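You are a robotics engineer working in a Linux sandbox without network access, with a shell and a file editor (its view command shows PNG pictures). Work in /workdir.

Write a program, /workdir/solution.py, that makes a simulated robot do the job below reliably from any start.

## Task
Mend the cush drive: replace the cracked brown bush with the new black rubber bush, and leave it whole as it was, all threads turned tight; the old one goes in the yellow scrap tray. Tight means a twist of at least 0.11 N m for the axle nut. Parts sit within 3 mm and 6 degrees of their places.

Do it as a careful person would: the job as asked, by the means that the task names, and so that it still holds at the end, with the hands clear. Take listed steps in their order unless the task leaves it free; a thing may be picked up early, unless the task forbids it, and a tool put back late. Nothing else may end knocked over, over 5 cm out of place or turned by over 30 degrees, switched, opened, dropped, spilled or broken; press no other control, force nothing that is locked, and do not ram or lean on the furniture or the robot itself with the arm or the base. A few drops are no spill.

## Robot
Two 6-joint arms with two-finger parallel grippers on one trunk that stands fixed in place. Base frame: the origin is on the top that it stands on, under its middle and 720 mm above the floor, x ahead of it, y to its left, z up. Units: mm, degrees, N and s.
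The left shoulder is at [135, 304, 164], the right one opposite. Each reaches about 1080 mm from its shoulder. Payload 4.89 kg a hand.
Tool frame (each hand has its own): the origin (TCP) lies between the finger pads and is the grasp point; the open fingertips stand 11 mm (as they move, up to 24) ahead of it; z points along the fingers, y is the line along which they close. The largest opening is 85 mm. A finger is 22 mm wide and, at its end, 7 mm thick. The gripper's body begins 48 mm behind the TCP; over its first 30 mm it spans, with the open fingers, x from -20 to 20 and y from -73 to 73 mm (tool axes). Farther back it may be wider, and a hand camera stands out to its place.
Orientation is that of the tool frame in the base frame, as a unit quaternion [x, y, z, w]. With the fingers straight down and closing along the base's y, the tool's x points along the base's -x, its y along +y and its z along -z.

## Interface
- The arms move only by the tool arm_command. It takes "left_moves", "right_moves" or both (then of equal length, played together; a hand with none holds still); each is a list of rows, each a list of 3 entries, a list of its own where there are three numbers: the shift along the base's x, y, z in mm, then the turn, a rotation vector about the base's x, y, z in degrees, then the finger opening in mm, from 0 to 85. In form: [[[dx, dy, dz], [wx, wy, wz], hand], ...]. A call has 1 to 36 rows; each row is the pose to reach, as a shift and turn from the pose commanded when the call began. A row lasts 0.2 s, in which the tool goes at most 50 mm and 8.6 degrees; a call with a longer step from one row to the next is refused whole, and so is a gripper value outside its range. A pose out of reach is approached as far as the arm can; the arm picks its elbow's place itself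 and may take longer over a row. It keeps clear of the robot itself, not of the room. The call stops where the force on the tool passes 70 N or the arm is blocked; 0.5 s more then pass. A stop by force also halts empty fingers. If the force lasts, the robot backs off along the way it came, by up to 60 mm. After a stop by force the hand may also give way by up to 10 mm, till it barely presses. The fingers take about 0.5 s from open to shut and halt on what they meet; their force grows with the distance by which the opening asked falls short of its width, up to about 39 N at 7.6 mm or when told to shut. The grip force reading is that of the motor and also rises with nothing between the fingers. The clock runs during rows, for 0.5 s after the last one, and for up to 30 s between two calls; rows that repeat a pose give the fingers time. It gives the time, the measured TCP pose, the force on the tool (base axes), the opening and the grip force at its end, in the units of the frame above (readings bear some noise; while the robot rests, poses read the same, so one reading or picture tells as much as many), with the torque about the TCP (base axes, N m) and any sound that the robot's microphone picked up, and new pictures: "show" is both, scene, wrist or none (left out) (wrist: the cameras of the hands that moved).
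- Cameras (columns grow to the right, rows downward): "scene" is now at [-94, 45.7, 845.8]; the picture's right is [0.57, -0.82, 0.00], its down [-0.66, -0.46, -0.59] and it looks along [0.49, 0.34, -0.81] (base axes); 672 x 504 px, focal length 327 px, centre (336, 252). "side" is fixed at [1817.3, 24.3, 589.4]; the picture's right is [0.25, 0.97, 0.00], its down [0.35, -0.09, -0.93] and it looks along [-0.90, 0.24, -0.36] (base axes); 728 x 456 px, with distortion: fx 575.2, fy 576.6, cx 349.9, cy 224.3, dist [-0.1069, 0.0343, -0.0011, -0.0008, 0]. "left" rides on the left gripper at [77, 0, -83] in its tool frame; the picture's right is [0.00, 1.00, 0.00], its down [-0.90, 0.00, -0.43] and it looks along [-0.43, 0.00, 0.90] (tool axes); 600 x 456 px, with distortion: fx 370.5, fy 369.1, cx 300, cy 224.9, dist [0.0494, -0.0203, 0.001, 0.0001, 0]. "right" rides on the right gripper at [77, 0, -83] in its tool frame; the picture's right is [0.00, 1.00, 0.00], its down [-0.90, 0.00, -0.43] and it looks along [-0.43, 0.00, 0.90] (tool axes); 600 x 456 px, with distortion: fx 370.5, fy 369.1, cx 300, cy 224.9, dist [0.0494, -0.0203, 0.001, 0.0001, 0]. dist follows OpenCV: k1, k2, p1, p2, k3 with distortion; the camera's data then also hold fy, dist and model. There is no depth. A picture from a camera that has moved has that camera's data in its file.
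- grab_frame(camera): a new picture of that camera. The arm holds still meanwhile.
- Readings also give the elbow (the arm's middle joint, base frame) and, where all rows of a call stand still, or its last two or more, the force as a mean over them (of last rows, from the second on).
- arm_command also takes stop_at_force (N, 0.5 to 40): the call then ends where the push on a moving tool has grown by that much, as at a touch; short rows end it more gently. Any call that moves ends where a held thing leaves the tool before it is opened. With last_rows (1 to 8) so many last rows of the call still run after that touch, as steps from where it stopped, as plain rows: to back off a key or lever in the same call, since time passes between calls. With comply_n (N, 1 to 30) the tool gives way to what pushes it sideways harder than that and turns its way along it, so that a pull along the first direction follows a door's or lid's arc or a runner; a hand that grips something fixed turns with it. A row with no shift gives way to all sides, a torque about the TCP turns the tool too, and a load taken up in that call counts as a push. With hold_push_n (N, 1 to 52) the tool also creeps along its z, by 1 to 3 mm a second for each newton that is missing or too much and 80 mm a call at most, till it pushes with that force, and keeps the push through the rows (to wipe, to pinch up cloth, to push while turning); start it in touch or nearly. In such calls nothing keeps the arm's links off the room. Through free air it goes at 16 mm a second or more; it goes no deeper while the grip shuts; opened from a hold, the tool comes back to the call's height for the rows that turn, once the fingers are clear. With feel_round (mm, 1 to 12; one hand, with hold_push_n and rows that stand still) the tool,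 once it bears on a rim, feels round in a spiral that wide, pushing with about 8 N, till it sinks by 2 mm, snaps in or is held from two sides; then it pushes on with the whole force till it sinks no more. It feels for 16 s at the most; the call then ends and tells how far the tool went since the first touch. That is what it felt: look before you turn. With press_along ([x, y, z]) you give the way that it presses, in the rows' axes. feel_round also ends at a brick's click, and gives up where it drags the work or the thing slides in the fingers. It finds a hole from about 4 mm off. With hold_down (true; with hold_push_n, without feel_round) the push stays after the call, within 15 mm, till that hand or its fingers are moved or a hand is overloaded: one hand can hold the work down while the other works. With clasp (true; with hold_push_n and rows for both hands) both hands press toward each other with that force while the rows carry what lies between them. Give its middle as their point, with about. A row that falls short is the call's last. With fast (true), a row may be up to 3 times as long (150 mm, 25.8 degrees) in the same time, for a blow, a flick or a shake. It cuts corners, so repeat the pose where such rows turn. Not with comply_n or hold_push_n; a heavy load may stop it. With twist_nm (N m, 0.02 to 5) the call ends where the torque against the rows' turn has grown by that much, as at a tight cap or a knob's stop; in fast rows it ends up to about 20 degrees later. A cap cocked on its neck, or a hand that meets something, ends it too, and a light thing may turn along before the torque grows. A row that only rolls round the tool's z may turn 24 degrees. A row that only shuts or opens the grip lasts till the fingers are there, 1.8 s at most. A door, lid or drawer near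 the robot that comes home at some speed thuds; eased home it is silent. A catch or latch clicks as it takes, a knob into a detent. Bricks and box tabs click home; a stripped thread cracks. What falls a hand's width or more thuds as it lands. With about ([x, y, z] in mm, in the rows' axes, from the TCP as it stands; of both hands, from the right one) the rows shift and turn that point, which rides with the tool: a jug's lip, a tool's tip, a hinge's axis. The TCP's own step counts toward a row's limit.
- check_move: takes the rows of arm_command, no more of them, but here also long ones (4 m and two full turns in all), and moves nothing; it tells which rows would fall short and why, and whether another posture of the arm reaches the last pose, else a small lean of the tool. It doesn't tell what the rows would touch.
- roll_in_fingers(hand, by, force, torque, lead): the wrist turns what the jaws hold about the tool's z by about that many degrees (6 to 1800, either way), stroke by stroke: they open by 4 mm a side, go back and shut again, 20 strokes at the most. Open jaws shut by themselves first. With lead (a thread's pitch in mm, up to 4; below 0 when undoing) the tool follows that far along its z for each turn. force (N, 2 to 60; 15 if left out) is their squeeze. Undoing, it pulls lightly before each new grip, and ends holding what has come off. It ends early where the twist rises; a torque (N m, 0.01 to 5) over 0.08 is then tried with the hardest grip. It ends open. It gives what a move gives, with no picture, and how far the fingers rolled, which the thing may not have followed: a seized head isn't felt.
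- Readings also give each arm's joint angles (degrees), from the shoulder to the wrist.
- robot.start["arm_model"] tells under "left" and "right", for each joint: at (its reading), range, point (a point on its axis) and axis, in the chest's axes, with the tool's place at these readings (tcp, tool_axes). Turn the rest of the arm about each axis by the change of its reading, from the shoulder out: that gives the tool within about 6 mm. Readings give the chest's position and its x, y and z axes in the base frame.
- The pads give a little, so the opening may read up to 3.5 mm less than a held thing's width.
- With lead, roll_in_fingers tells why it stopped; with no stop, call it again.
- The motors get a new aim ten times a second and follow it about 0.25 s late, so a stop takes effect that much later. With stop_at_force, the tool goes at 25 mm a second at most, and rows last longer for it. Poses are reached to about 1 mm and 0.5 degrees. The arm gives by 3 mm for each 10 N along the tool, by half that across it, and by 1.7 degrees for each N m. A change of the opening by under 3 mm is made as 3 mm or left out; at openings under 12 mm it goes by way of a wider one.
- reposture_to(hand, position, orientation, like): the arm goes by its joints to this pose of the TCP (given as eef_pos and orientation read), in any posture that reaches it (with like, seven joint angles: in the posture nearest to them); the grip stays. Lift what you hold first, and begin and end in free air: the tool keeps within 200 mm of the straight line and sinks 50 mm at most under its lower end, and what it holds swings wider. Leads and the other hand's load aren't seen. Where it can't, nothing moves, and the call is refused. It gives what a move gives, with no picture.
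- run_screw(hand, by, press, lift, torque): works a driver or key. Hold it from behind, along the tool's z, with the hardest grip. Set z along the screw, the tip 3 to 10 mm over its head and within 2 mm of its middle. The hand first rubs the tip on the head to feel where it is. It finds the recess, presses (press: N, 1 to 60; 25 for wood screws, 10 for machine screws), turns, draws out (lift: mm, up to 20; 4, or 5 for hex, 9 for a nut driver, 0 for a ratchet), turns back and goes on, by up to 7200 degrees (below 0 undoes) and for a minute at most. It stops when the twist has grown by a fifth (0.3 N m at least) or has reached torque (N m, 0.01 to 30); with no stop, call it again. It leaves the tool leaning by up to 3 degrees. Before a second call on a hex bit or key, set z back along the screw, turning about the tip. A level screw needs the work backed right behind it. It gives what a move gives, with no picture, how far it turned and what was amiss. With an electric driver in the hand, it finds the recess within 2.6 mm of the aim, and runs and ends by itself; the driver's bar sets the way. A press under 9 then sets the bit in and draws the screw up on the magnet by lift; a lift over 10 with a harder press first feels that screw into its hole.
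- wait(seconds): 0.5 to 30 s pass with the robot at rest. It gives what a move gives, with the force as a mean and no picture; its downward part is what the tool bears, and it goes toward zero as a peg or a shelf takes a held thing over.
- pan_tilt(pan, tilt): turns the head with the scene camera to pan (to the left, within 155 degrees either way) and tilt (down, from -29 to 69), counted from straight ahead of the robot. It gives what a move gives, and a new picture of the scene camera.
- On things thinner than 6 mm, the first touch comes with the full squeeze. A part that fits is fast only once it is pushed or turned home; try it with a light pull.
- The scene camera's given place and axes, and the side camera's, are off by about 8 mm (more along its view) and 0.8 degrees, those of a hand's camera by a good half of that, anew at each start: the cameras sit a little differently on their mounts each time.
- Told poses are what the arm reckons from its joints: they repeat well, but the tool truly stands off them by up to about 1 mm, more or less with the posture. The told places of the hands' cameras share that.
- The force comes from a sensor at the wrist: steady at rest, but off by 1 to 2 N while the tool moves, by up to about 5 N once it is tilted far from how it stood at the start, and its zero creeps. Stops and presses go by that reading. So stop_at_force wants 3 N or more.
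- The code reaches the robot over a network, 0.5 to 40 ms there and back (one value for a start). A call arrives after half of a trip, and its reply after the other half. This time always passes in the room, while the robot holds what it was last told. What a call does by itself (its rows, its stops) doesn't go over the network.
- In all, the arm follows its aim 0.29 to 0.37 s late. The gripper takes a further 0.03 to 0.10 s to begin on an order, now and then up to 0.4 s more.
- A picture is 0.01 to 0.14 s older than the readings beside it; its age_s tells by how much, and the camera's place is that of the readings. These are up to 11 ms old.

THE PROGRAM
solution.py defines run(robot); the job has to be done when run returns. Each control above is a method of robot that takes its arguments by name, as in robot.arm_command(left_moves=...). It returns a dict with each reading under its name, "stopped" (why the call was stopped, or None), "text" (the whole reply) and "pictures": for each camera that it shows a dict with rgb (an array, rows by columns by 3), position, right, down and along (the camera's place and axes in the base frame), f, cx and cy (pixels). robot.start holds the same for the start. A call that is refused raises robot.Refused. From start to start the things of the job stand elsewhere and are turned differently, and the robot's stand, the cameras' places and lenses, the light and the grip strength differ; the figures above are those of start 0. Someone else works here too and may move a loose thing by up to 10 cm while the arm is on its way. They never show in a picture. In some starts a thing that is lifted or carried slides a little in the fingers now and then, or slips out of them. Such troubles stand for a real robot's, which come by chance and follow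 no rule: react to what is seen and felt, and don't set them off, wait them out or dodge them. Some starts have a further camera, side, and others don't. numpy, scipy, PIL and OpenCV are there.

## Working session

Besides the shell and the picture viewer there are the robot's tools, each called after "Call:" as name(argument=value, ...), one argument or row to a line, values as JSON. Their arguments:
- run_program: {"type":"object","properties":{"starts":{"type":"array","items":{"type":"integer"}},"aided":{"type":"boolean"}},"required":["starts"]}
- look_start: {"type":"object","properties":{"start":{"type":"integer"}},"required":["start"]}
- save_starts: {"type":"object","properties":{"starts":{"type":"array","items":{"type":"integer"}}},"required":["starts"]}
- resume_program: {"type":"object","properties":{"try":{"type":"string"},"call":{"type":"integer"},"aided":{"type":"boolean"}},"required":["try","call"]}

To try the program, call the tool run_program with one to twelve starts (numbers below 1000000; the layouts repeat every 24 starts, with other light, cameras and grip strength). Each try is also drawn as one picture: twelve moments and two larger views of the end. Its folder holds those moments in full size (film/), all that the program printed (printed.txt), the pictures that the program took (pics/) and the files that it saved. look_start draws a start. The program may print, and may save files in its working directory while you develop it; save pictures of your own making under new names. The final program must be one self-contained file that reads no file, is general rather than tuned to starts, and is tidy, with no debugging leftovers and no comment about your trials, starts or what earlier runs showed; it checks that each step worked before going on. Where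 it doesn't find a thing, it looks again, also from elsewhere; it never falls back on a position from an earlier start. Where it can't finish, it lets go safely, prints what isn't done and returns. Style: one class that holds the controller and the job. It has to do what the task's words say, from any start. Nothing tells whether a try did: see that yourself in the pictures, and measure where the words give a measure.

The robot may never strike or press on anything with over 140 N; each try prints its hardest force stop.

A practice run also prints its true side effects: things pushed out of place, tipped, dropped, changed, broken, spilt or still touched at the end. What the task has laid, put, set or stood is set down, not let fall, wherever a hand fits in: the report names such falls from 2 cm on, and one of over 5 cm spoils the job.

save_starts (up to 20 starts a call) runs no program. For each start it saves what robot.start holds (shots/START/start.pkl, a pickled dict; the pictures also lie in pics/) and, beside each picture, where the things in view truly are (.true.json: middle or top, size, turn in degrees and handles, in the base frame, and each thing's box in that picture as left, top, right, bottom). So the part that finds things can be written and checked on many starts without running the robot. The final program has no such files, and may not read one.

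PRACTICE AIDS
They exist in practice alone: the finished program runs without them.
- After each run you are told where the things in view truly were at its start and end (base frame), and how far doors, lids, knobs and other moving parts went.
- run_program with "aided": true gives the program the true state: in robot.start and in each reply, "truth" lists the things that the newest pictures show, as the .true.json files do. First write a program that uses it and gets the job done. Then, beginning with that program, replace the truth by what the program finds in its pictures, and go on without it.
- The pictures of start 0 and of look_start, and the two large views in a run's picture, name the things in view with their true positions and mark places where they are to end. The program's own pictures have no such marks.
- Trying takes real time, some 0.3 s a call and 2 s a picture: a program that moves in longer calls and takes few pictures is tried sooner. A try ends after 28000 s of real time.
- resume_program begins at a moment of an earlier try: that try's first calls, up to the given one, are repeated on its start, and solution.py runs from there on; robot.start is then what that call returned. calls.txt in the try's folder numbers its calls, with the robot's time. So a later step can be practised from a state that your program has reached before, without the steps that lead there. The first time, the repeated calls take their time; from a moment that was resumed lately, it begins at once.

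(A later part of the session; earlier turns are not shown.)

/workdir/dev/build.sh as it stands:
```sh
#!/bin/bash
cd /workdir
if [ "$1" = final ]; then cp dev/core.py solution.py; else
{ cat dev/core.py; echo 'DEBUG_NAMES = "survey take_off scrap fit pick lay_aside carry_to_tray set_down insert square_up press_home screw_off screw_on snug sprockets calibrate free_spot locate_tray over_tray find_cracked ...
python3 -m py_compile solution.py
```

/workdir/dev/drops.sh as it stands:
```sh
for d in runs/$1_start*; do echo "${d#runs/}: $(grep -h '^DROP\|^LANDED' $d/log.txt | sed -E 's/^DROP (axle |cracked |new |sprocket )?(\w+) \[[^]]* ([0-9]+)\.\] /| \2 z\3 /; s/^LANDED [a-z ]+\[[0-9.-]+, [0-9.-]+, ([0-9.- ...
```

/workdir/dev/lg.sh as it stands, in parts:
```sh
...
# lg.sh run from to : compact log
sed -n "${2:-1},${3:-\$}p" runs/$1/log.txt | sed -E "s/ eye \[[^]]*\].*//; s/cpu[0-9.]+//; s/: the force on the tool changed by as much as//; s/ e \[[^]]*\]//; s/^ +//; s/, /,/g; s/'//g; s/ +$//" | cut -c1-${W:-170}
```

Call:
run_program(
  starts=[24,25,35,37,38,39,40,41,42,43,44,45],
  aided=true,
)

```text
start 24: the program ran to its end; ended at 521 s after 275 calls; force stops 0; side effects: none; picture: runs/018_start24/film.png
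truly, at the start (base frame, mm): sprocket carrier middle [700.0, 375.0, 59.0], turned 0.0 degrees; wheel spacer middle [700.0, 375.0, 83.0], turned 0.0 degrees; thick axle washer middle [700.0, 375.0, 93.0], turned 0.0 degrees; black rubber bush middle [728.0, 403.0, 44.0], turned 0.0 degrees; black rubber bush middle [795.0, 260.0, 12.0], turned 150.0 degrees; axle nut middle [700.0, 375.0, 102.0], turned 0.0 degrees; cracked brown bush middle [728.0, 347.0, 44.0], turned 0.0 degrees; scrap top [920.0, 375.0, 4.0], turned 0.0 degrees; leaflet middle [789.0, 635.0, 133.0], turned 12.0 degrees
truly, at the end (base frame, mm): sprocket carrier middle [700.0, 375.0, 59.0], turned 0.0 degrees; wheel spacer middle [700.0, 375.0, 83.0], turned -1.0 degrees; thick axle washer middle [700.0, 375.0, 93.0], turned 59.0 degrees; black rubber bush middle [728.0, 403.0, 44.0], turned 0.0 degrees; black rubber bush middle [728.0, 347.0, 44.0], turned 106.0 degrees; axle nut middle [700.0, 375.0, 102.0], turned -95.0 degrees; cracked brown bush middle [924.0, 374.0, 16.0], turned 45.0 degrees; scrap top [920.0, 375.0, 4.0], turned 0.0 degrees; leaflet middle [789.0, 635.0, 133.0], turned 12.0 degrees; yellow scrap tray middle [920.0, 375.0, 15.0], turned 0.0 degrees
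The cush drive is mended and the axle nut is tight.

start 25: the program ran to its end; ended at 466 s after 254 calls; force stops 0; side effects: none; picture: runs/018_start25/film.png
truly, at the start (base frame, mm): sprocket carrier middle [700.0, 375.0, 59.0], turned 0.0 degrees; wheel spacer middle [700.0, 375.0, 83.0], turned 0.0 degrees; thick axle washer middle [700.0, 375.0, 93.0], turned 0.0 degrees; black rubber bush middle [735.0, 251.0, 12.0], turned -64.0 degrees; axle nut middle [700.0, 375.0, 102.0], turned 0.0 degrees; cracked brown bush middle [728.0, 347.0, 44.0], turned 0.0 degrees; scrap top [920.0, 375.0, 4.0], turned 0.0 degrees
truly, at the end (base frame, mm): sprocket carrier middle [700.0, 375.0, 59.0], turned 0.0 degrees; wheel spacer middle [700.0, 375.0, 83.0], turned 0.0 degrees; thick axle washer middle [700.0, 375.0, 93.0], turned 6.0 degrees; black rubber bush middle [728.0, 347.0, 44.0], turned -109.0 degrees; axle nut middle [700.0, 375.0, 102.0], turned -96.0 degrees; cracked brown bush middle [925.0, 375.0, 16.0], turned 45.0 degrees; scrap top [920.0, 375.0, 4.0], turned 0.0 degrees; leaflet middle [750.0, 671.0, 133.0], turned 13.0 degrees; yellow scrap tray middle [920.0, 375.0, 15.0], turned 0.0 degrees
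The cush drive is mended and the axle nut is tight.

start 35: the program ran to its end; ended at 460 s after 251 calls; force stops 0; side effects: none; picture: runs/018_start35/film.png
truly, at the start (base frame, mm): sprocket carrier middle [700.0, 375.0, 59.0], turned 0.0 degrees; wheel spacer middle [700.0, 375.0, 83.0], turned 0.0 degrees; thick axle washer middle [700.0, 375.0, 93.0], turned 0.0 degrees; black rubber bush middle [672.0, 347.0, 44.0], turned 0.0 degrees; black rubber bush middle [513.0, 382.0, 12.0], turned 97.0 degrees; axle nut middle [700.0, 375.0, 102.0], turned 0.0 degrees; scrap top [920.0, 375.0, 4.0], turned 0.0 degrees
truly, at the end (base frame, mm): sprocket carrier middle [700.0, 375.0, 59.0], turned 0.0 degrees; wheel spacer middle [700.0, 375.0, 83.0], turned 0.0 degrees; thick axle washer middle [700.0, 375.0, 93.0], turned 0.0 degrees; black rubber bush middle [672.0, 347.0, 44.0], turned 0.0 degrees; black rubber bush middle [728.0, 347.0, 44.0], turned 52.0 degrees; axle nut middle [700.0, 375.0, 102.0], turned -93.0 degrees; cracked brown bush middle [925.0, 376.0, 16.0], turned 45.0 degrees; scrap top [920.0, 375.0, 4.0], turned 0.0 degrees; leaflet middle [804.0, 626.0, 133.0], turned -13.0 degrees; yellow scrap tray middle [920.0, 375.0, 15.0], turned 0.0 degrees
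The cush drive is mended and the axle nut is tight.

start 37: the program ran to its end; ended at 464 s after 254 calls; force stops 0; side effects: none; picture: runs/018_start37/film.png
truly, at the start (base frame, mm): sprocket carrier middle [700.0, 375.0, 59.0], turned 0.0 degrees; wheel spacer middle [700.0, 375.0, 83.0], turned 0.0 degrees; thick axle washer middle [700.0, 375.0, 93.0], turned 0.0 degrees; black rubber bush middle [728.0, 403.0, 44.0], turned 0.0 degrees; black rubber bush middle [565.0, 337.0, 12.0], turned 72.0 degrees; axle nut middle [700.0, 375.0, 102.0], turned 0.0 degrees; cracked brown bush middle [728.0, 347.0, 44.0], turned 0.0 degrees; scrap top [920.0, 375.0, 4.0], turned 0.0 degrees; leaflet middle [638.0, 700.0, 133.0], turned -3.0 degrees
truly, at the end (base frame, mm): sprocket carrier middle [700.0, 375.0, 59.0], turned 0.0 degrees; wheel spacer middle [700.0, 375.0, 83.0], turned -1.0 degrees; thick axle washer middle [700.0, 375.0, 93.0], turned 0.0 degrees; black rubber bush middle [728.0, 403.0, 44.0], turned 0.0 degrees; black rubber bush middle [728.0, 347.0, 44.0], turned 27.0 degrees; axle nut middle [700.0, 375.0, 102.0], turned -96.0 degrees; cracked brown bush middle [924.0, 376.0, 16.0], turned 45.0 degrees; scrap top [920.0, 375.0, 4.0], turned 0.0 degrees; yellow scrap tray middle [920.0, 375.0, 15.0], turned 0.0 degrees; leaflet middle [638.0, 700.0, 133.0], turned -3.0 degrees
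The cush drive is mended and the axle nut is tight.

start 38: the program ran to its end; ended at 497 s after 268 calls; force stops 0; side effects: none; picture: runs/018_start38/film.png
truly, at the start (base frame, mm): sprocket carrier middle [700.0, 375.0, 59.0], turned 0.0 degrees; wheel spacer middle [700.0, 375.0, 83.0], turned 0.0 degrees; thick axle washer middle [700.0, 375.0, 93.0], turned 0.0 degrees; black rubber bush middle [794.0, 382.0, 12.0], turned -128.0 degrees; axle nut middle [700.0, 375.0, 102.0], turned 0.0 degrees; cracked brown bush middle [728.0, 347.0, 44.0], turned 0.0 degrees; scrap top [920.0, 375.0, 4.0], turned 0.0 degrees; leaflet middle [578.0, 688.0, 133.0], turned 4.0 degrees
truly, at the end (base frame, mm): sprocket carrier middle [700.0, 375.0, 59.0], turned 0.0 degrees; wheel spacer middle [700.0, 375.0, 83.0], turned 0.0 degrees; thick axle washer middle [700.0, 375.0, 93.0], turned 0.0 degrees; black rubber bush middle [728.0, 347.0, 44.0], turned -143.0 degrees; axle nut middle [700.0, 375.0, 102.0], turned -93.0 degrees; cracked brown bush middle [924.0, 374.0, 16.0], turned 45.0 degrees; scrap top [920.0, 375.0, 4.0], turned 0.0 degrees; yellow scrap tray middle [920.0, 375.0, 15.0], turned 0.0 degrees; leaflet middle [578.0, 688.0, 133.0], turned 4.0 degrees
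The cush drive is mended and the axle nut is tight.

start 39: the program ran to its end; ended at 489 s after 253 calls; force stops 0; side effects: none; picture: runs/018_start39/film.png
truly, at the start (base frame, mm): sprocket carrier middle [700.0, 375.0, 59.0], turned 0.0 degrees; wheel spacer middle [700.0, 375.0, 83.0], turned 0.0 degrees; thick axle washer middle [700.0, 375.0, 93.0], turned 0.0 degrees; black rubber bush middle [658.0, 276.0, 12.0], turned 20.0 degrees; axle nut middle [700.0, 375.0, 102.0], turned 0.0 degrees; cracked brown bush middle [728.0, 347.0, 44.0], turned 0.0 degrees; scrap top [920.0, 375.0, 4.0], turned 0.0 degrees; leaflet middle [602.0, 646.0, 133.0], turned -4.0 degrees
truly, at the end (base frame, mm): sprocket carrier middle [700.0, 375.0, 59.0], turned 0.0 degrees; wheel spacer middle [700.0, 375.0, 83.0], turned 0.0 degrees; thick axle washer middle [700.0, 375.0, 93.0], turned 0.0 degrees; black rubber bush middle [728.0, 347.0, 44.0], turned -70.0 degrees; axle nut middle [700.0, 375.0, 102.0], turned -93.0 degrees; cracked brown bush middle [924.0, 375.0, 16.0], turned 45.0 degrees; scrap top [920.0, 375.0, 4.0], turned 0.0 degrees; leaflet middle [602.0, 646.0, 133.0], turned -4.0 degrees; yellow scrap tray middle [920.0, 375.0, 15.0], turned 0.0 degrees
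The cush drive is mended and the axle nut is tight.

start 40: the program ran to its end; ended at 492 s after 265 calls; force stops 0; side effects: none; picture: runs/018_start40/film.png
truly, at the start (base frame, mm): sprocket carrier middle [700.0, 375.0, 59.0], turned 0.0 degrees; wheel spacer middle [700.0, 375.0, 83.0], turned 0.0 degrees; thick axle washer middle [700.0, 375.0, 93.0], turned 0.0 degrees; black rubber bush middle [672.0, 403.0, 44.0], turned 0.0 degrees; black rubber bush middle [672.0, 347.0, 44.0], turned 0.0 degrees; black rubber bush middle [691.0, 244.0, 12.0], turned -28.0 degrees; axle nut middle [700.0, 375.0, 102.0], turned 0.0 degrees; scrap top [920.0, 375.0, 4.0], turned 0.0 degrees; leaflet middle [617.0, 664.0, 133.0], turned 9.0 degrees
truly, at the end (base frame, mm): sprocket carrier middle [700.0, 375.0, 59.0], turned 0.0 degrees; wheel spacer middle [700.0, 375.0, 83.0], turned 0.0 degrees; thick axle washer middle [700.0, 375.0, 93.0], turned 1.0 degrees; black rubber bush middle [672.0, 403.0, 44.0], turned 0.0 degrees; black rubber bush middle [672.0, 347.0, 44.0], turned 0.0 degrees; black rubber bush middle [728.0, 347.0, 44.0], turned -75.0 degrees; axle nut middle [700.0, 375.0, 102.0], turned -93.0 degrees; cracked brown bush middle [924.0, 375.0, 16.0], turned 45.0 degrees; scrap top [920.0, 375.0, 4.0], turned 0.0 degrees; leaflet middle [617.0, 664.0, 133.0], turned 9.0 degrees; yellow scrap tray middle [920.0, 375.0, 15.0], turned 0.0 degrees
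The cush drive is mended and the axle nut is tight.

start 41: the program ran to its end; ended at 473 s after 251 calls; force stops 0; side effects: none; picture: runs/018_start41/film.png
truly, at the start (base frame, mm): sprocket carrier middle [700.0, 375.0, 59.0], turned 0.0 degrees; wheel spacer middle [700.0, 375.0, 83.0], turned 0.0 degrees; thick axle washer middle [700.0, 375.0, 93.0], turned 0.0 degrees; black rubber bush middle [672.0, 403.0, 44.0], turned 0.0 degrees; black rubber bush middle [672.0, 347.0, 44.0], turned 0.0 degrees; black rubber bush middle [486.0, 443.0, 12.0], turned -47.0 degrees; axle nut middle [700.0, 375.0, 102.0], turned 0.0 degrees; scrap top [920.0, 375.0, 4.0], turned 0.0 degrees; leaflet middle [636.0, 625.0, 133.0], turned -13.0 degrees
truly, at the end (base frame, mm): sprocket carrier middle [700.0, 375.0, 59.0], turned 0.0 degrees; wheel spacer middle [700.0, 375.0, 83.0], turned 0.0 degrees; thick axle washer middle [700.0, 375.0, 93.0], turned 0.0 degrees; black rubber bush middle [672.0, 403.0, 44.0], turned 0.0 degrees; black rubber bush middle [672.0, 347.0, 44.0], turned 0.0 degrees; black rubber bush middle [728.0, 347.0, 44.0], turned -92.0 degrees; axle nut middle [700.0, 375.0, 102.0], turned -94.0 degrees; cracked brown bush middle [924.0, 374.0, 16.0], turned 45.0 degrees; scrap top [920.0, 375.0, 4.0], turned 0.0 degrees; leaflet middle [636.0, 625.0, 133.0], turned -13.0 degrees; yellow scrap tray middle [920.0, 375.0, 15.0], turned 0.0 degrees
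The cush drive is mended and the axle nut is tight.

start 42: the program ran to its end; ended at 474 s after 255 calls; force stops 0; side effects: none; picture: runs/018_start42/film.png
truly, at the start (base frame, mm): sprocket carrier middle [700.0, 375.0, 59.0], turned 0.0 degrees; wheel spacer middle [700.0, 375.0, 83.0], turned 0.0 degrees; thick axle washer middle [700.0, 375.0, 93.0], turned 0.0 degrees; black rubber bush middle [672.0, 347.0, 44.0], turned 0.0 degrees; black rubber bush middle [591.0, 318.0, 12.0], turned -76.0 degrees; axle nut middle [700.0, 375.0, 102.0], turned 0.0 degrees; scrap top [920.0, 375.0, 4.0], turned 0.0 degrees
truly, at the end (base frame, mm): sprocket carrier middle [700.0, 375.0, 59.0], turned 0.0 degrees; wheel spacer middle [700.0, 375.0, 83.0], turned 0.0 degrees; thick axle washer middle [700.0, 375.0, 93.0], turned -1.0 degrees; black rubber bush middle [672.0, 347.0, 44.0], turned 0.0 degrees; black rubber bush middle [728.0, 347.0, 44.0], turned -122.0 degrees; axle nut middle [700.0, 375.0, 102.0], turned -95.0 degrees; cracked brown bush middle [923.0, 374.0, 16.0], turned 45.0 degrees; scrap top [920.0, 375.0, 4.0], turned 0.0 degrees; yellow scrap tray middle [920.0, 375.0, 15.0], turned 0.0 degrees; leaflet middle [807.0, 724.0, 133.0], turned 8.0 degrees
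The cush drive is mended and the axle nut is tight.

start 43: the program ran to its end; ended at 460 s after 251 calls; force stops 0; side effects: none; picture: runs/018_start43/film.png
truly, at the start (base frame, mm): sprocket carrier middle [700.0, 375.0, 59.0], turned 0.0 degrees; wheel spacer middle [700.0, 375.0, 83.0], turned 0.0 degrees; thick axle washer middle [700.0, 375.0, 93.0], turned 0.0 degrees; black rubber bush middle [672.0, 347.0, 44.0], turned 0.0 degrees; black rubber bush middle [482.0, 413.0, 12.0], turned -142.0 degrees; axle nut middle [700.0, 375.0, 102.0], turned 0.0 degrees; cracked brown bush middle [728.0, 347.0, 44.0], turned 0.0 degrees; scrap top [920.0, 375.0, 4.0], turned 0.0 degrees; leaflet middle [593.0, 706.0, 133.0], turned 5.0 degrees
truly, at the end (base frame, mm): sprocket carrier middle [700.0, 375.0, 59.0], turned 0.0 degrees; wheel spacer middle [700.0, 375.0, 83.0], turned 0.0 degrees; thick axle washer middle [700.0, 375.0, 93.0], turned -1.0 degrees; black rubber bush middle [728.0, 347.0, 44.0], turned 173.0 degrees; axle nut middle [700.0, 375.0, 102.0], turned -93.0 degrees; cracked brown bush middle [923.0, 374.0, 16.0], turned 45.0 degrees; scrap top [920.0, 375.0, 4.0], turned 0.0 degrees; yellow scrap tray middle [920.0, 375.0, 15.0], turned 0.0 degrees; leaflet middle [593.0, 706.0, 133.0], turned 5.0 degrees
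The cush drive is mended and the axle nut is tight.

start 44: the program ran to its end; ended at 470 s after 264 calls; force stops 0; side effects: none; picture: runs/018_start44/film.png
truly, at the start (base frame, mm): sprocket carrier middle [700.0, 375.0, 59.0], turned 0.0 degrees; wheel spacer middle [700.0, 375.0, 83.0], turned 0.0 degrees; thick axle washer middle [700.0, 375.0, 93.0], turned 0.0 degrees; black rubber bush middle [672.0, 347.0, 44.0], turned 0.0 degrees; black rubber bush middle [404.0, 422.0, 12.0], turned 1.0 degrees; axle nut middle [700.0, 375.0, 102.0], turned 0.0 degrees; cracked brown bush middle [728.0, 347.0, 44.0], turned 0.0 degrees; scrap top [920.0, 375.0, 4.0], turned 0.0 degrees
truly, at the end (base frame, mm): sprocket carrier middle [700.0, 375.0, 59.0], turned 0.0 degrees; wheel spacer middle [700.0, 375.0, 83.0], turned 0.0 degrees; thick axle washer middle [700.0, 375.0, 93.0], turned -1.0 degrees; black rubber bush middle [728.0, 347.0, 44.0], turned -38.0 degrees; axle nut middle [700.0, 375.0, 102.0], turned 25.0 degrees; cracked brown bush middle [924.0, 375.0, 16.0], turned 45.0 degrees; scrap top [920.0, 375.0, 4.0], turned 0.0 degrees; leaflet middle [828.0, 578.0, 133.0], turned -2.0 degrees; yellow scrap tray middle [920.0, 375.0, 15.0], turned 0.0 degrees
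The cush drive is mended and the axle nut is tight.

start 45: the program ran to its end; ended at 451 s after 253 calls; force stops 0; side effects: none; picture: runs/018_start45/film.png
truly, at the start (base frame, mm): sprocket carrier middle [700.0, 375.0, 59.0], turned 0.0 degrees; wheel spacer middle [700.0, 375.0, 83.0], turned 0.0 degrees; thick axle washer middle [700.0, 375.0, 93.0], turned 0.0 degrees; black rubber bush middle [672.0, 347.0, 44.0], turned 0.0 degrees; black rubber bush middle [607.0, 449.0, 12.0], turned -134.0 degrees; axle nut middle [700.0, 375.0, 102.0], turned 0.0 degrees; scrap top [920.0, 375.0, 4.0], turned 0.0 degrees; leaflet middle [676.0, 670.0, 133.0], turned -2.0 degrees
truly, at the end (base frame, mm): sprocket carrier middle [700.0, 375.0, 59.0], turned 0.0 degrees; wheel spacer middle [700.0, 375.0, 83.0], turned 0.0 degrees; thick axle washer middle [700.0, 375.0, 93.0], turned 6.0 degrees; black rubber bush middle [672.0, 347.0, 44.0], turned 0.0 degrees; black rubber bush middle [728.0, 347.0, 44.0], turned -180.0 degrees; axle nut middle [700.0, 375.0, 102.0], turned -95.0 degrees; cracked brown bush middle [925.0, 374.0, 16.0], turned 54.0 degrees; scrap top [920.0, 375.0, 4.0], turned 0.0 degrees; leaflet middle [676.0, 670.0, 133.0], turned -2.0 degrees; yellow scrap tray middle [920.0, 375.0, 15.0], turned 0.0 degrees
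The cush drive is mended and the axle nut is tight.
```

```bash
cd /workdir; cp dev/core.py dev/core_v2.py; for d in runs/01[78]_start*; do echo "${d#runs/}: $(grep -c 'left the tool' $d/log.txt) slips; feel $(grep -c feel_round $d/log.txt); both $(grep -c -- '-> match_both' $d/log.txt); cand $(grep -c -- '-> candidates' $d/log.txt); snug $(grep -B1 -- '-> snug True' $d/log.txt | grep -o 'Tz [0-9.]*')"; done; for s in 24 38 44; do grep -A9 "left the tool" runs/018_start$s/log.txt | sed -E "s/^ +//; s/, /,/g; s/ eye \[[^]]*\]//; s/cpu.*//; s/ e \[[^]]*\]//" | cut -c1-200; done
```

```text
017_start24: 0 slips; feel 1; both 0; cand 2; snug 
017_start25: 0 slips; feel 0; both 0; cand 1; snug 
017_start26: 0 slips; feel 1; both 0; cand 2; snug Tz 0.28
017_start27: 0 slips; feel 2; both 0; cand 1; snug Tz 0.26
017_start28: 0 slips; feel 5; both 0; cand 1; snug Tz 0.26
017_start29: 0 slips; feel 0; both 0; cand 3; snug Tz 0.3
017_start31: 0 slips; feel 1; both 0; cand 1; snug Tz 0.28
017_start32: 2 slips; feel 1; both 0; cand 2; snug Tz 0.3
017_start34: 0 slips; feel 1; both 0; cand 1; snug Tz 0.3
017_start35: 0 slips; feel 0; both 0; cand 1; snug 
017_start36: 1 slips; feel 2; both 0; cand 2; snug Tz 0.26
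017_start37: 2 slips; feel 0; both 2; cand 1; snug 
018_start24: 1 slips; feel 2; both 0; cand 2; snug Tz 0.28
018_start25: 1 slips; feel 1; both 0; cand 1; snug Tz 0.34
018_start35: 0 slips; feel 0; both 0; cand 1; snug Tz 0.3
018_start37: 0 slips; feel 1; both 0; cand 1; snug Tz 0.32
018_start38: 0 slips; feel 1; both 1; cand 3; snug Tz 0.29
018_start39: 0 slips; feel 1; both 0; cand 1; snug Tz 0.28
018_start40: 0 slips; feel 1; both 0; cand 2; snug Tz 0.28
018_start41: 0 slips; feel 0; both 0; cand 1; snug Tz 0.27
018_start42: 0 slips; feel 2; both 0; cand 1; snug Tz 0.27
018_start43: 0 slips; feel 0; both 0; cand 1; snug Tz 0.28
018_start44: 2 slips; feel 1; both 0; cand 1; snug Tz 0.31
018_start45: 0 slips; feel 0; both 0; cand 1; snug Tz 0.27
. 236.7 [729.1,347.0,90.0] y-44.9 F [0.2,0.3,-0.1] Tz -0.01 o 16.4  row 7 : the held thing left the tool; the commanded p ['heard: pop']
. 238.2 [729.0,347.0,90.0] y-44.9 F [0.3,0.3,-0.4] Tz 0.0 o 40.3   
-> pick False  
locate (cracked bush)
see_fitted (cracked bush)
. 239.4 [728.5,347.0,145.5] y-44.9 F [-0.1,0.1,-0.4] Tz -0.01 o 40.3   
. 242.7 [728.6,346.9,145.4] y44.9 F [0.1,0.1,-0.3] Tz 0.0 o 85.1   
PIC v18 ('carrier',[517.0,375.0,18.0],0.0,0) ('spacer',[409.0,300.0,6.0],0.0,0) ('washer',[578.0,258.0,4.0],0.0,0) ('bush',[795.0,260.0,12.0],150.0,0) ('nut',[389.0,393.0,6.0],90.0,0) ('tray',[920.0,3
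-> see_fitted True ([728.6,346.9,44.0],yaw0.0 tilt0,True) 
-> locate None ([728.6,346.9,44.0],yaw0.0 tilt0,True) 
. 130.2 [835.7,272.6,76.6] y88.1 F [0.6,-0.3,0.2] Tz -0.01 o 5.9  row 16 : the held thing left the tool; the commanded  
. 131.7 [835.7,272.6,76.5] y88.1 F [0.3,-0.3,0.0] Tz -0.01 o 31.1   
locate (axle nut)
see_loose (axle nut,[835.6,272.6,54.1])
. 132.9 [835.8,272.5,144.6] y88.1 F [-0.2,-0.3,-0.5] Tz -0.01 o 31.1   
. 136.1 [835.9,272.5,144.6] y0.0 F [0.3,-0.6,0.3] Tz -0.02 o 84.7   
PIC v09 ('bush',[404.0,422.0,12.0],1.0,0) ('nut',[830.0,270.0,6.0],-151.0,0) ('tray',[920.0,375.0,15.0],0.0,0)
match (v09,axle nut,[835.6,272.6,54.1],15)
-> match (0.80,[830.3,269.7,6.0],yaw30.7 tilt0)  
-> see_loose (0.80,[830.3,269.7,6.0],yaw30.7 tilt0)  
--
. 194.3 [700.4,374.3,167.7] y-0.0 F [-0.5,-0.8,0.1] Tz -0.02 o 34.3  row 7 : the held thing left the tool; the commanded p 
. 195.3 [700.4,374.3,167.7] y-0.0 F [-0.2,-1.1,0.0] Tz -0.01 o 58.4   
locate (sprocket carrier)
see_fitted (sprocket carrier)
. 196.2 [700.5,374.3,185.2] y-0.0 F [-0.3,-0.1,0.0] Tz -0.03 o 58.4   
. 197.4 [700.5,374.3,185.2] y0.0 F [-0.2,-0.1,-0.1] Tz -0.02 o 85.0   
PIC v15 ('spacer',[403.0,297.0,6.0],0.0,0) ('washer',[580.0,255.0,4.0],0.0,0) ('bush',[404.0,422.0,12.0],1.0,0) ('nut',[830.0,270.0,6.0],-151.0,0) ('tray',[920.0,375.0,15.0],0.0,0)
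-> see_fitted True ([700.6,374.2,59.0],yaw-0.3 tilt0,True) 
-> locate None ([700.6,374.2,59.0],yaw-0.3 tilt0,True) 
pick (sprocket carrier)
```

```bash
cd /workdir; sed -i "s/^SEED, PDROP.*/SEED, PDROP, NEAR, NDROP = 2, 0.3, 140, {}/" dev/droptest.py; dev/build.sh dbg dev/droptest.py
```

```text
(no output)
```

Call:
run_program(
  starts=[46,47,48,49,50,51,52,53,54,55],
  aided=true,
)

```text
start 46: the program ran to its end; ended at 686 s after 345 calls; force stops 0; side effects: none; picture: runs/019_start46/film.png
truly, at the start (base frame, mm): sprocket carrier middle [700.0, 375.0, 59.0], turned 0.0 degrees; wheel spacer middle [700.0, 375.0, 83.0], turned 0.0 degrees; thick axle washer middle [700.0, 375.0, 93.0], turned 0.0 degrees; black rubber bush middle [728.0, 403.0, 44.0], turned 0.0 degrees; black rubber bush middle [592.0, 452.0, 12.0], turned 21.0 degrees; axle nut middle [700.0, 375.0, 102.0], turned 0.0 degrees; cracked brown bush middle [728.0, 347.0, 44.0], turned 0.0 degrees; scrap top [920.0, 375.0, 4.0], turned 0.0 degrees; leaflet middle [695.0, 677.0, 133.0], turned -19.0 degrees
truly, at the end (base frame, mm): sprocket carrier middle [700.0, 375.0, 59.0], turned 0.0 degrees; wheel spacer middle [700.0, 375.0, 83.0], turned 132.0 degrees; thick axle washer middle [700.0, 375.0, 93.0], turned -25.0 degrees; black rubber bush middle [728.0, 403.0, 44.0], turned 0.0 degrees; black rubber bush middle [728.0, 347.0, 44.0], turned -25.0 degrees; axle nut middle [700.0, 375.0, 102.0], turned -94.0 degrees; cracked brown bush middle [925.0, 371.0, 17.0], turned -90.0 degrees; scrap top [920.0, 375.0, 4.0], turned 0.0 degrees; yellow scrap tray middle [920.0, 375.0, 15.0], turned 0.0 degrees; leaflet middle [695.0, 677.0, 133.0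], turned -19.0 degrees
The cush drive is mended and the axle nut is tight.

start 47: the program ran to its end; ended at 700 s after 288 calls; force stops 0; side effects: cd bush4 on the floor; picture: runs/019_start47/film.png
truly, at the start (base frame, mm): sprocket carrier middle [700.0, 375.0, 59.0], turned 0.0 degrees; wheel spacer middle [700.0, 375.0, 83.0], turned 0.0 degrees; thick axle washer middle [700.0, 375.0, 93.0], turned 0.0 degrees; black rubber bush middle [672.0, 347.0, 44.0], turned 0.0 degrees; black rubber bush middle [538.0, 453.0, 12.0], turned 16.0 degrees; axle nut middle [700.0, 375.0, 102.0], turned 0.0 degrees; scrap top [920.0, 375.0, 4.0], turned 0.0 degrees
truly, at the end (base frame, mm): sprocket carrier middle [514.0, 336.0, 18.0], turned 0.0 degrees; wheel spacer middle [397.0, 392.0, 6.0], turned -2.0 degrees; thick axle washer middle [391.0, 279.0, 4.0], turned 53.0 degrees; black rubber bush middle [728.0, 403.0, 44.0], turned 0.0 degrees; black rubber bush middle [672.0, 403.0, 44.0], turned 0.0 degrees; black rubber bush middle [672.0, 347.0, 44.0], turned 0.0 degrees; black rubber bush middle [-642.0, 681.0, -708.0], turned 68.0 degrees; axle nut middle [835.0, 272.0, 6.0], turned 90.0 degrees; cracked brown bush middle [923.0, 375.0, 16.0], turned 45.0 degrees; scrap top [920.0, 375.0, 4.0], turned 0.0 degrees; yellow scrap tray middle [920.0, 375.0, 15.0], turned 0.0 degrees; leaflet middle [809.0, 642.0, 133.0], turned -6.0 degrees
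Stopped: the new bush isn't found. Not done: fit the new bush; fit the sprocket carrier; fit the spacer; fit the washer; fit the axle nut.

start 48: the program ran to its end; ended at 595 s after 322 calls; force stops 0; side effects: none; picture: runs/019_start48/film.png
truly, at the start (base frame, mm): sprocket carrier middle [700.0, 375.0, 59.0], turned 0.0 degrees; wheel spacer middle [700.0, 375.0, 83.0], turned 0.0 degrees; thick axle washer middle [700.0, 375.0, 93.0], turned 0.0 degrees; black rubber bush middle [795.0, 260.0, 12.0], turned 150.0 degrees; axle nut middle [700.0, 375.0, 102.0], turned 0.0 degrees; cracked brown bush middle [728.0, 347.0, 44.0], turned 0.0 degrees; scrap top [920.0, 375.0, 4.0], turned 0.0 degrees; leaflet middle [789.0, 634.0, 133.0], turned 12.0 degrees
truly, at the end (base frame, mm): sprocket carrier middle [700.0, 375.0, 59.0], turned 0.0 degrees; wheel spacer middle [700.0, 375.0, 83.0], turned -132.0 degrees; thick axle washer middle [700.0, 375.0, 93.0], turned 44.0 degrees; black rubber bush middle [728.0, 347.0, 44.0], turned 105.0 degrees; axle nut middle [700.0, 375.0, 102.0], turned -95.0 degrees; cracked brown bush middle [924.0, 376.0, 16.0], turned 44.0 degrees; scrap top [920.0, 375.0, 4.0], turned 0.0 degrees; leaflet middle [789.0, 634.0, 133.0], turned 12.0 degrees; yellow scrap tray middle [920.0, 375.0, 15.0], turned 0.0 degrees
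The cush drive is mended and the axle nut is tight.

start 49: the program ran to its end; ended at 890 s after 425 calls; force stops 0; side effects: none; picture: runs/019_start49/film.png
truly, at the start (base frame, mm): sprocket carrier middle [700.0, 375.0, 59.0], turned 0.0 degrees; wheel spacer middle [700.0, 375.0, 83.0], turned 0.0 degrees; thick axle washer middle [700.0, 375.0, 93.0], turned 0.0 degrees; black rubber bush middle [735.0, 250.0, 12.0], turned -64.0 degrees; axle nut middle [700.0, 375.0, 102.0], turned 0.0 degrees; cracked brown bush middle [728.0, 347.0, 44.0], turned 0.0 degrees; scrap top [920.0, 375.0, 4.0], turned 0.0 degrees; leaflet middle [750.0, 671.0, 133.0], turned 13.0 degrees
truly, at the end (base frame, mm): sprocket carrier middle [700.0, 375.0, 59.0], turned 0.0 degrees; wheel spacer middle [700.0, 375.0, 83.0], turned 0.0 degrees; thick axle washer middle [700.0, 375.0, 93.0], turned 9.0 degrees; black rubber bush middle [728.0, 347.0, 44.0], turned -108.0 degrees; axle nut middle [700.0, 375.0, 102.0], turned 17.0 degrees; cracked brown bush middle [923.0, 377.0, 16.0], turned 45.0 degrees; scrap top [920.0, 375.0, 4.0], turned 0.0 degrees; leaflet middle [750.0, 671.0, 133.0], turned 13.0 degrees; yellow scrap tray middle [920.0, 375.0, 15.0], turned 0.0 degrees
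The cush drive is mended and the axle nut is tight.

start 50: the program ran to its end; ended at 883 s after 404 calls; force stops 0; side effects: none; picture: runs/019_start50/film.png
truly, at the start (base frame, mm): sprocket carrier middle [700.0, 375.0, 59.0], turned 0.0 degrees; wheel spacer middle [700.0, 375.0, 83.0], turned 0.0 degrees; thick axle washer middle [700.0, 375.0, 93.0], turned 0.0 degrees; black rubber bush middle [672.0, 347.0, 44.0], turned 0.0 degrees; black rubber bush middle [556.0, 406.0, 12.0], turned 130.0 degrees; axle nut middle [700.0, 375.0, 102.0], turned 0.0 degrees; scrap top [920.0, 375.0, 4.0], turned 0.0 degrees; leaflet middle [693.0, 691.0, 133.0], turned 3.0 degrees
truly, at the end (base frame, mm): sprocket carrier middle [700.0, 375.0, 59.0], turned 0.0 degrees; wheel spacer middle [700.0, 375.0, 83.0], turned -130.0 degrees; thick axle washer middle [700.0, 375.0, 93.0], turned -2.0 degrees; black rubber bush middle [672.0, 347.0, 44.0], turned 0.0 degrees; black rubber bush middle [728.0, 347.0, 44.0], turned 106.0 degrees; axle nut middle [700.0, 375.0, 102.0], turned 73.0 degrees; cracked brown bush middle [925.0, 376.0, 16.0], turned 45.0 degrees; scrap top [920.0, 375.0, 4.0], turned 0.0 degrees; yellow scrap tray middle [920.0, 375.0, 15.0], turned 0.0 degrees; leaflet middle [693.0, 691.0, 133.0], turned 3.0 degrees
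The cush drive is mended and the axle nut is tight.

start 51: the program ran to its end; ended at 760 s after 375 calls; force stops 0; side effects: none; picture: runs/019_start51/film.png
truly, at the start (base frame, mm): sprocket carrier middle [700.0, 375.0, 59.0], turned 0.0 degrees; wheel spacer middle [700.0, 375.0, 83.0], turned 0.0 degrees; thick axle washer middle [700.0, 375.0, 93.0], turned 0.0 degrees; black rubber bush middle [428.0, 442.0, 12.0], turned 89.0 degrees; axle nut middle [700.0, 375.0, 102.0], turned 0.0 degrees; cracked brown bush middle [728.0, 347.0, 44.0], turned 0.0 degrees; scrap top [920.0, 375.0, 4.0], turned 0.0 degrees; leaflet middle [619.0, 618.0, 133.0], turned 6.0 degrees
truly, at the end (base frame, mm): sprocket carrier middle [700.0, 375.0, 59.0], turned -90.0 degrees; wheel spacer middle [700.0, 375.0, 83.0], turned -153.0 degrees; thick axle washer middle [700.0, 375.0, 93.0], turned 0.0 degrees; black rubber bush middle [728.0, 347.0, 44.0], turned 29.0 degrees; axle nut middle [700.0, 375.0, 102.0], turned -104.0 degrees; cracked brown bush middle [924.0, 376.0, 16.0], turned 45.0 degrees; scrap top [920.0, 375.0, 4.0], turned 0.0 degrees; leaflet middle [619.0, 618.0, 133.0], turned 6.0 degrees; yellow scrap tray middle [920.0, 375.0, 15.0], turned 0.0 degrees
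The cush drive is mended and the axle nut is tight.

start 52: the program ran to its end; ended at 536 s after 292 calls; force stops 0; side effects: none; picture: runs/019_start52/film.png
truly, at the start (base frame, mm): sprocket carrier middle [700.0, 425.0, 59.0], turned 0.0 degrees; wheel spacer middle [700.0, 425.0, 83.0], turned 0.0 degrees; thick axle washer middle [700.0, 425.0, 93.0], turned 0.0 degrees; black rubber bush middle [672.0, 397.0, 44.0], turned 0.0 degrees; black rubber bush middle [585.0, 341.0, 12.0], turned -88.0 degrees; axle nut middle [700.0, 425.0, 102.0], turned 0.0 degrees; cracked brown bush middle [728.0, 397.0, 44.0], turned 0.0 degrees; scrap top [920.0, 425.0, 4.0], turned 0.0 degrees
truly, at the end (base frame, mm): sprocket carrier middle [700.0, 425.0, 59.0], turned 0.0 degrees; wheel spacer middle [700.0, 425.0, 83.0], turned 0.0 degrees; thick axle washer middle [700.0, 425.0, 93.0], turned 0.0 degrees; black rubber bush middle [728.0, 397.0, 44.0], turned -146.0 degrees; axle nut middle [700.0, 425.0, 102.0], turned -89.0 degrees; cracked brown bush middle [925.0, 427.0, 16.0], turned 45.0 degrees; scrap top [920.0, 425.0, 4.0], turned 0.0 degrees; yellow scrap tray middle [920.0, 425.0, 15.0], turned 0.0 degrees; leaflet middle [572.0, 753.0, 133.0], turned 5.0 degrees
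The cush drive is mended and the axle nut is tight.

start 53: the program ran to its end; ended at 380 s after 207 calls; force stops 0; side effects: none; picture: runs/019_start53/film.png
truly, at the start (base frame, mm): sprocket carrier middle [700.0, 375.0, 59.0], turned 0.0 degrees; wheel spacer middle [700.0, 375.0, 83.0], turned 0.0 degrees; thick axle washer middle [700.0, 375.0, 93.0], turned 0.0 degrees; black rubber bush middle [672.0, 403.0, 44.0], turned 0.0 degrees; black rubber bush middle [672.0, 347.0, 44.0], turned 0.0 degrees; black rubber bush middle [520.0, 324.0, 12.0], turned 134.0 degrees; axle nut middle [700.0, 375.0, 102.0], turned 0.0 degrees; scrap top [920.0, 375.0, 4.0], turned 0.0 degrees; leaflet middle [738.0, 689.0, 133.0], turned -16.0 degrees
truly, at the end (base frame, mm): sprocket carrier middle [587.0, 404.0, 29.0], turned 30.0 degrees; wheel spacer middle [562.0, 390.0, 6.0], turned 15.0 degrees; thick axle washer middle [580.0, 345.0, 4.0], turned 0.0 degrees; black rubber bush middle [728.0, 403.0, 44.0], turned 0.0 degrees; black rubber bush middle [672.0, 403.0, 44.0], turned 0.0 degrees; black rubber bush middle [672.0, 347.0, 44.0], turned 0.0 degrees; black rubber bush middle [728.0, 347.0, 44.0], turned 89.0 degrees; axle nut middle [571.0, 264.0, 6.0], turned 90.0 degrees; cracked brown bush middle [924.0, 377.0, 16.0], turned 45.0 degrees; scrap top [920.0, 375.0, 4.0], turned 0.0 degrees; yellow scrap tray middle [920.0, 375.0, 15.0], turned 0.0 degrees; leaflet middle [738.0, 689.0, 133.0], turned -16.0 degrees
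Stopped: the sprocket carrier isn't found. Not done: fit the sprocket carrier; fit the spacer; fit the washer; fit the axle nut.

start 54: the program ran to its end; ended at 833 s after 381 calls; force stops 0; side effects: none; picture: runs/019_start54/film.png
truly, at the start (base frame, mm): sprocket carrier middle [700.0, 375.0, 59.0], turned 0.0 degrees; wheel spacer middle [700.0, 375.0, 83.0], turned 0.0 degrees; thick axle washer middle [700.0, 375.0, 93.0], turned 0.0 degrees; black rubber bush middle [672.0, 347.0, 44.0], turned 0.0 degrees; black rubber bush middle [707.0, 261.0, 12.0], turned -71.0 degrees; axle nut middle [700.0, 375.0, 102.0], turned 0.0 degrees; scrap top [920.0, 375.0, 4.0], turned 0.0 degrees; leaflet middle [754.0, 658.0, 133.0], turned -6.0 degrees
truly, at the end (base frame, mm): sprocket carrier middle [700.0, 375.0, 59.0], turned 0.0 degrees; wheel spacer middle [700.0, 375.0, 83.0], turned -169.0 degrees; thick axle washer middle [700.0, 375.0, 93.0], turned 118.0 degrees; black rubber bush middle [672.0, 347.0, 44.0], turned 0.0 degrees; black rubber bush middle [728.0, 347.0, 44.0], turned -55.0 degrees; axle nut middle [700.0, 375.0, 102.0], turned -104.0 degrees; cracked brown bush middle [924.0, 377.0, 16.0], turned 45.0 degrees; scrap top [920.0, 375.0, 4.0], turned 0.0 degrees; leaflet middle [754.0, 658.0, 133.0], turned -6.0 degrees; yellow scrap tray middle [920.0, 375.0, 15.0], turned 0.0 degrees
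The cush drive is mended and the axle nut is tight.

start 55: the program ran to its end; ended at 285 s after 150 calls; force stops 1, the hardest at 116 N; side effects: none; picture: runs/019_start55/film.png
truly, at the start (base frame, mm): sprocket carrier middle [700.0, 375.0, 59.0], turned 0.0 degrees; wheel spacer middle [700.0, 375.0, 83.0], turned 0.0 degrees; thick axle washer middle [700.0, 375.0, 93.0], turned 0.0 degrees; black rubber bush middle [435.0, 373.0, 12.0], turned -116.0 degrees; axle nut middle [700.0, 375.0, 102.0], turned 0.0 degrees; cracked brown bush middle [728.0, 347.0, 44.0], turned 0.0 degrees; scrap top [920.0, 375.0, 4.0], turned 0.0 degrees; leaflet middle [741.0, 645.0, 133.0], turned -5.0 degrees
truly, at the end (base frame, mm): sprocket carrier middle [618.0, 342.0, 35.0], turned -19.0 degrees; wheel spacer middle [394.0, 309.0, 6.0], turned 0.0 degrees; thick axle washer middle [586.0, 396.0, 4.0], turned 0.0 degrees; black rubber bush middle [728.0, 403.0, 44.0], turned 0.0 degrees; black rubber bush middle [672.0, 403.0, 44.0], turned 0.0 degrees; black rubber bush middle [672.0, 347.0, 44.0], turned 0.0 degrees; black rubber bush middle [435.0, 373.0, 12.0], turned -116.0 degrees; axle nut middle [838.0, 273.0, 6.0], turned 90.0 degrees; cracked brown bush middle [728.0, 347.0, 44.0], turned 0.0 degrees; scrap top [920.0, 375.0, 4.0], turned 0.0 degrees; leaflet middle [741.0, 645.0, 133.0], turned -5.0 degrees
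Stopped: the hand was stopped on its way. Not done: take off the sprocket carrier; put the cracked bush in the tray; fit the new bush; fit the sprocket carrier; fit the spacer; fit the washer; fit the axle nut.
```

```bash
cd /workdir; dev/drops.sh 019; cat > dev/after.sh <<'E'
#!/bin/bash
# after.sh run pattern lines [nth]
n=$(grep -n "$2" runs/$1/log.txt | sed -n "${4:-\$}p" | cut -d: -f1)
sed -n "$n,$((n+$3))p" runs/$1/log.txt | sed -E "s/^ +//; s/, /,/g; s/ eye \[[^]]*\].*//; s/cpu.*//; s/ e \[[^]]*\]//; s/: the force on the tool changed by as much as//; s/'//g; s/ Tz [-0-9.]+//; s/ +$//" | cut -c1-${W:-150}
E
chmod +x dev/after.sh; dev/after.sh 019_start55 ^DROP 45; echo; dev/after.sh 019_start53 ^DROP 45
```

```text
DROP sprocket carrier [596. 332. 130.] r=113
. 214.9 [560.8,318.0,130.8] y0.1 F [0.4,0.2,0.3] o 58.4
locate (sprocket carrier)
see_loose (sprocket carrier,[560.9,318.0,100.4])
. 215.8 [560.3,317.9,145.3] y0.1 F [0.1,0.2,0.4] o 58.4
. 216.9 [561.2,318.2,145.0] y0.0 F [0.0,0.2,0.3] o 85.1
PIC v15
LANDED sprocket carrier [618.0,342.0,35.0] r=89 tilt 30 v15
match (v15,sprocket carrier,[560.9,318.0,100.4],15)
-> match (0.00,None,None)
-> see_loose (0.00,None,None)
. 219.1 [561.1,318.0,250.0] y0.0 F [0.1,-0.4,-0.1] o 85.1
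. 220.2 [561.2,318.0,249.9] y0.0 F [0.0,-0.3,0.0] o 85.1
PIC v16
candidates (v16,sprocket carrier)
-> candidates ([625.2,342.0,25.0])
see_loose (sprocket carrier,[625.2,342.0,25.0])
. 222.4 [624.9,341.7,145.2] y23.8 F [0.1,0.6,0.7] o 85.1
PIC v17
match (v17,sprocket carrier,[625.2,342.0,25.0],15)
-> match (0.27,[618.8,342.8,18.0],yaw-15.8 tilt0)
. 226.0 [619.0,342.8,145.1] y93.8 F [-0.2,0.2,0.5] o 85.1
PIC v18
match_both ((v17,v18),sprocket carrier,[618.8,342.8,18.0])
-> match_both (0.20,[618.3,342.7,18.0],yaw-15.4 tilt0)
-> see_loose (0.20,[618.3,342.7,18.0],yaw-15.4 tilt0)
. 229.6 [619.0,342.8,250.3] y93.8 F [-0.5,-0.1,0.1] o 85.1
. 232.2 [560.8,317.7,250.2] y150.0 F [-0.1,0.0,0.3] o 85.1
PIC v19
candidates (v19,sprocket carrier)
-> candidates ([620.8,345.7,25.0])
. 240.3 [560.4,317.9,249.5] y-90.0 F [0.6,0.1,0.7] o 85.1
PIC v20
candidates (v20,sprocket carrier)
-> candidates ([620.4,337.9,25.0])
see_loose (sprocket carrier,[620.4,337.9,25.0])
. 244.9 [620.1,338.0,145.0] y25.0 F [0.1,-0.1,0.8] o 85.1
PIC v21
match (v21,sprocket carrier,[620.4,337.9,25.0],15)
-> match (0.31,[619.7,343.0,18.0],yaw-15.9 tilt0)
. 248.5 [619.8,343.0,144.9] y95.0 F [0.4,-0.1,0.3] o 85.1
PIC v22
match_both ((v21,v22),sprocket carrier,[619.7,343.0,18.0])
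-> match_both (0.20,[618.7,342.3,23.1],yaw-15.8 tilt0)
-> see_loose (0.20,[618.7,342.3,23.1],yaw-15.8 tilt0)
. 253.6 [619.4,342.8,400.4] y95.0 F [0.1,0.3,0.1] o 85.1

DROP sprocket carrier [623. 381. 168.] r=77
. 305.2 [661.4,378.2,167.9] y0.1 F [-0.4,0.0,-0.7] o 58.4
-> insert False
locate (sprocket carrier)
see_fitted (sprocket carrier)
. 306.1 [661.0,378.0,184.6] y0.1 F [0.0,0.3,-1.2] o 58.4
. 307.2 [700.0,375.8,184.6] y0.0 F [-0.5,0.5,-1.0] o 85.3
PIC v25
LANDED sprocket carrier [587.0,404.0,29.0] r=117 tilt 17 v25
. 312.5 [700.1,375.9,184.8] y-150.0 F [-0.7,-0.3,-1.0] o 85.3
PIC v26
-> see_fitted False ([661.9,378.3,137.5],yaw-0.4 tilt0,False)
see_loose (sprocket carrier,[661.9,378.3,137.5])
. 317.7 [661.6,378.3,145.2] y-3.8 F [-0.5,-0.1,-0.3] o 85.3
PIC v27
match (v27,sprocket carrier,[661.9,378.3,137.5],15)
-> match (0.00,None,None)
-> see_loose (0.00,None,None)
. 320.1 [661.5,378.4,250.1] y-3.8 F [-0.9,0.0,-1.2] o 85.3
. 321.1 [661.6,378.4,250.1] y0.0 F [-0.6,0.2,-0.9] o 85.3
PIC v28
candidates (v28,sprocket carrier)
-> candidates ()
. 326.1 [661.7,378.3,250.2] y150.0 F [-0.2,0.2,-0.7] o 85.3
PIC v29
candidates (v29,sprocket carrier)
-> candidates ([585.7,406.3,25.0])
see_loose (sprocket carrier,[585.7,406.3,25.0])
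. 331.9 [585.9,406.2,145.0] y-15.0 F [-0.8,-0.4,-0.4] o 85.3
PIC v30
match (v30,sprocket carrier,[585.7,406.3,25.0],15)
-> match (0.29,[587.7,405.5,18.0],yaw-61.2 tilt0)
. 335.4 [588.0,405.6,145.1] y55.0 F [-0.9,0.6,-0.8] o 85.3
PIC v31
match_both ((v30,v31),sprocket carrier,[587.7,405.5,18.0])
-> match_both (0.30,[586.0,405.5,18.0],yaw30.0 tilt0)
-> see_loose (0.30,[586.0,405.5,18.0],yaw30.0 tilt0)
. 339.1 [587.3,405.5,250.1] y55.0 F [-0.1,0.0,-1.0] o 85.3
. 344.0 [662.2,378.2,250.4] y-90.0 F [-1.2,0.0,-0.4] o 85.3
PIC v32
candidates (v32,sprocket carrier)
-> candidates ([586.2,402.2,25.0])
. 345.9 [662.4,378.2,399.9] y-90.0 F [-0.7,-0.2,-1.1] o 85.3
. 349.2 [429.7,380.5,400.1] y0.0 F [0.0,-0.3,-0.8] o 85.3
PIC v33
candidates (v33,sprocket carrier)bash: dev/drops.sh: Permission denied
```

```bash
cd /workdir; bash dev/drops.sh 019; tail -n 12 runs/019_start55/log.txt | sed -E "s/^ +//; s/, /,/g; s/ eye .*//; s/cpu.*//" | cut -c1-200; cat dev/pm.py; ls runs/019_start55/*.pkl | tail -8
```

```text
019_start46: | washer z107 r=79 → z70 r=55 t0 | spacer z143 r=39 → z12 r=144 t90 | bush z87 r=115 → z17 r=225 t90 
019_start47: | washer z109 r=57 → z73 r=43 t10 | bush z88 r=115 → z13 r=102 t90 | bush z80 r=115 → z-708 r=1376 t0 
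019_start48: | washer z107 r=79 → z70 r=56 t0 | spacer z109 r=57 → z72 r=44 t0 | carrier z130 r=128 → z18 r=171 t0 | spacer z108 r=77 → z6 r=99 t180 
019_start49: | washer z107 r=60 → z70 r=39 t0 | spacer z110 r=57 → z6 r=111 t0 | nut z147 r=19 → z76 r=43 t20 
019_start50: | spacer z108 r=94 → z12 r=154 t90 | carrier z130 r=120 → z18 r=171 t0 | nut z147 r=0 → z76 r=57 t110 | nut z103 r=116 → z6 r=165 t180 
019_start51: | nut z147 r=38 → z72 r=53 t0 | spacer z144 r=39 → z6 r=101 t180 | carrier z155 r=92 → z27 r=129 t16 | bush z88 r=115 → z12 r=115 t0 | nut z148 r=0 → z72 r=59 t0 
019_start52: | bush z88 r=115 → z12 r=114 t0 | carrier z131 r=135 → z18 r=151 t0 
019_start53: | carrier z168 r=77 → z29 r=117 t17 
019_start54: | nut z77 r=137 → z6 r=119 t0 | washer z99 r=116 → z11 r=109 t32 | nut z147 r=0 → z75 r=29 t83 
019_start55: | carrier z130 r=113 → z35 r=89 t30 
PIC v27
match (v27,sprocket carrier,[620.0,346.5,25.0],15)
-> match (0.00,None,None)  
-> see_loose (0.00,None,None)  
. 277.2 [619.6,346.7,399.7] y19.6 e [-0.5  0.1 -0.3] F [-0.1,0.1,0.0] Tz -0.01 o 85.1   
. 279.9 [620.3,380.2,399.9] y80.0 e [ 0.3  0.2 -0.1] F [-0.2,0.1,-0.2] Tz 0.0 o 85.1   
PIC v28
candidates (v28,sprocket carrier)
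-> candidates ([620.3,344.2,25.0],[516.3,880.2,25.0])  
see_loose (sprocket carrier,[516.3,880.2,25.0])
. 283.4 [522.2,829.1,400.6] y4.0 e [0. 0. 0.] F [1.3,-2.6,-0.2] Tz -0.05 o 80.0  row 14 : the force on the tool passed its limit at 11 ['stops so far: 1,the hardest at 116 N']
. 284.5 [522.1,825.9,402.4] y4.0 e [-0.1 -3.2  1.8] F [-0.9,-20.4,-1.5] Tz -0.07 o 82.8   ['stops so far: 1,the hardest at 116 N']
import sys,pickle,glob,cv2,numpy as np
# usage: pm.py out cols scale pattern...
out=sys.argv[1]; cols=int(sys.argv[2]); sc=float(sys.argv[3])
ims=[]
for pat in sys.argv[4:]:
    for f in sorted(glob.glob(pat)):
        d=pickle.load(open(f,'rb')); im=np.ascontiguousarray(d['pic']['rgb'][:,:,::-1])
        im=cv2.resize(im,None,fx=sc,fy=sc,interpolation=cv2.INTER_AREA if sc<1 else cv2.INTER_CUBIC)
        cv2.putText(im,f.replace('runs/','')[:-4],(3,12),0,0.4,(0,0,255),1)
        ims.append(im)
while len(ims)%cols: ims.append(np.zeros_like(ims[0]))
cv2.imwrite('tmp/%s.png'%out,np.vstack([np.hstack(ims[i:i+cols]) for i in range(0,len(ims),cols)]))
runs/019_start55/21_see_loose_carrier.pkl
runs/019_start55/22_match.pkl
runs/019_start55/23_match_both.pkl
runs/019_start55/24_candidates.pkl
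runs/019_start55/25_candidates.pkl
runs/019_start55/26_candidates.pkl
runs/019_start55/27_see_loose_carrier.pkl
runs/019_start55/28_match.pkl
```

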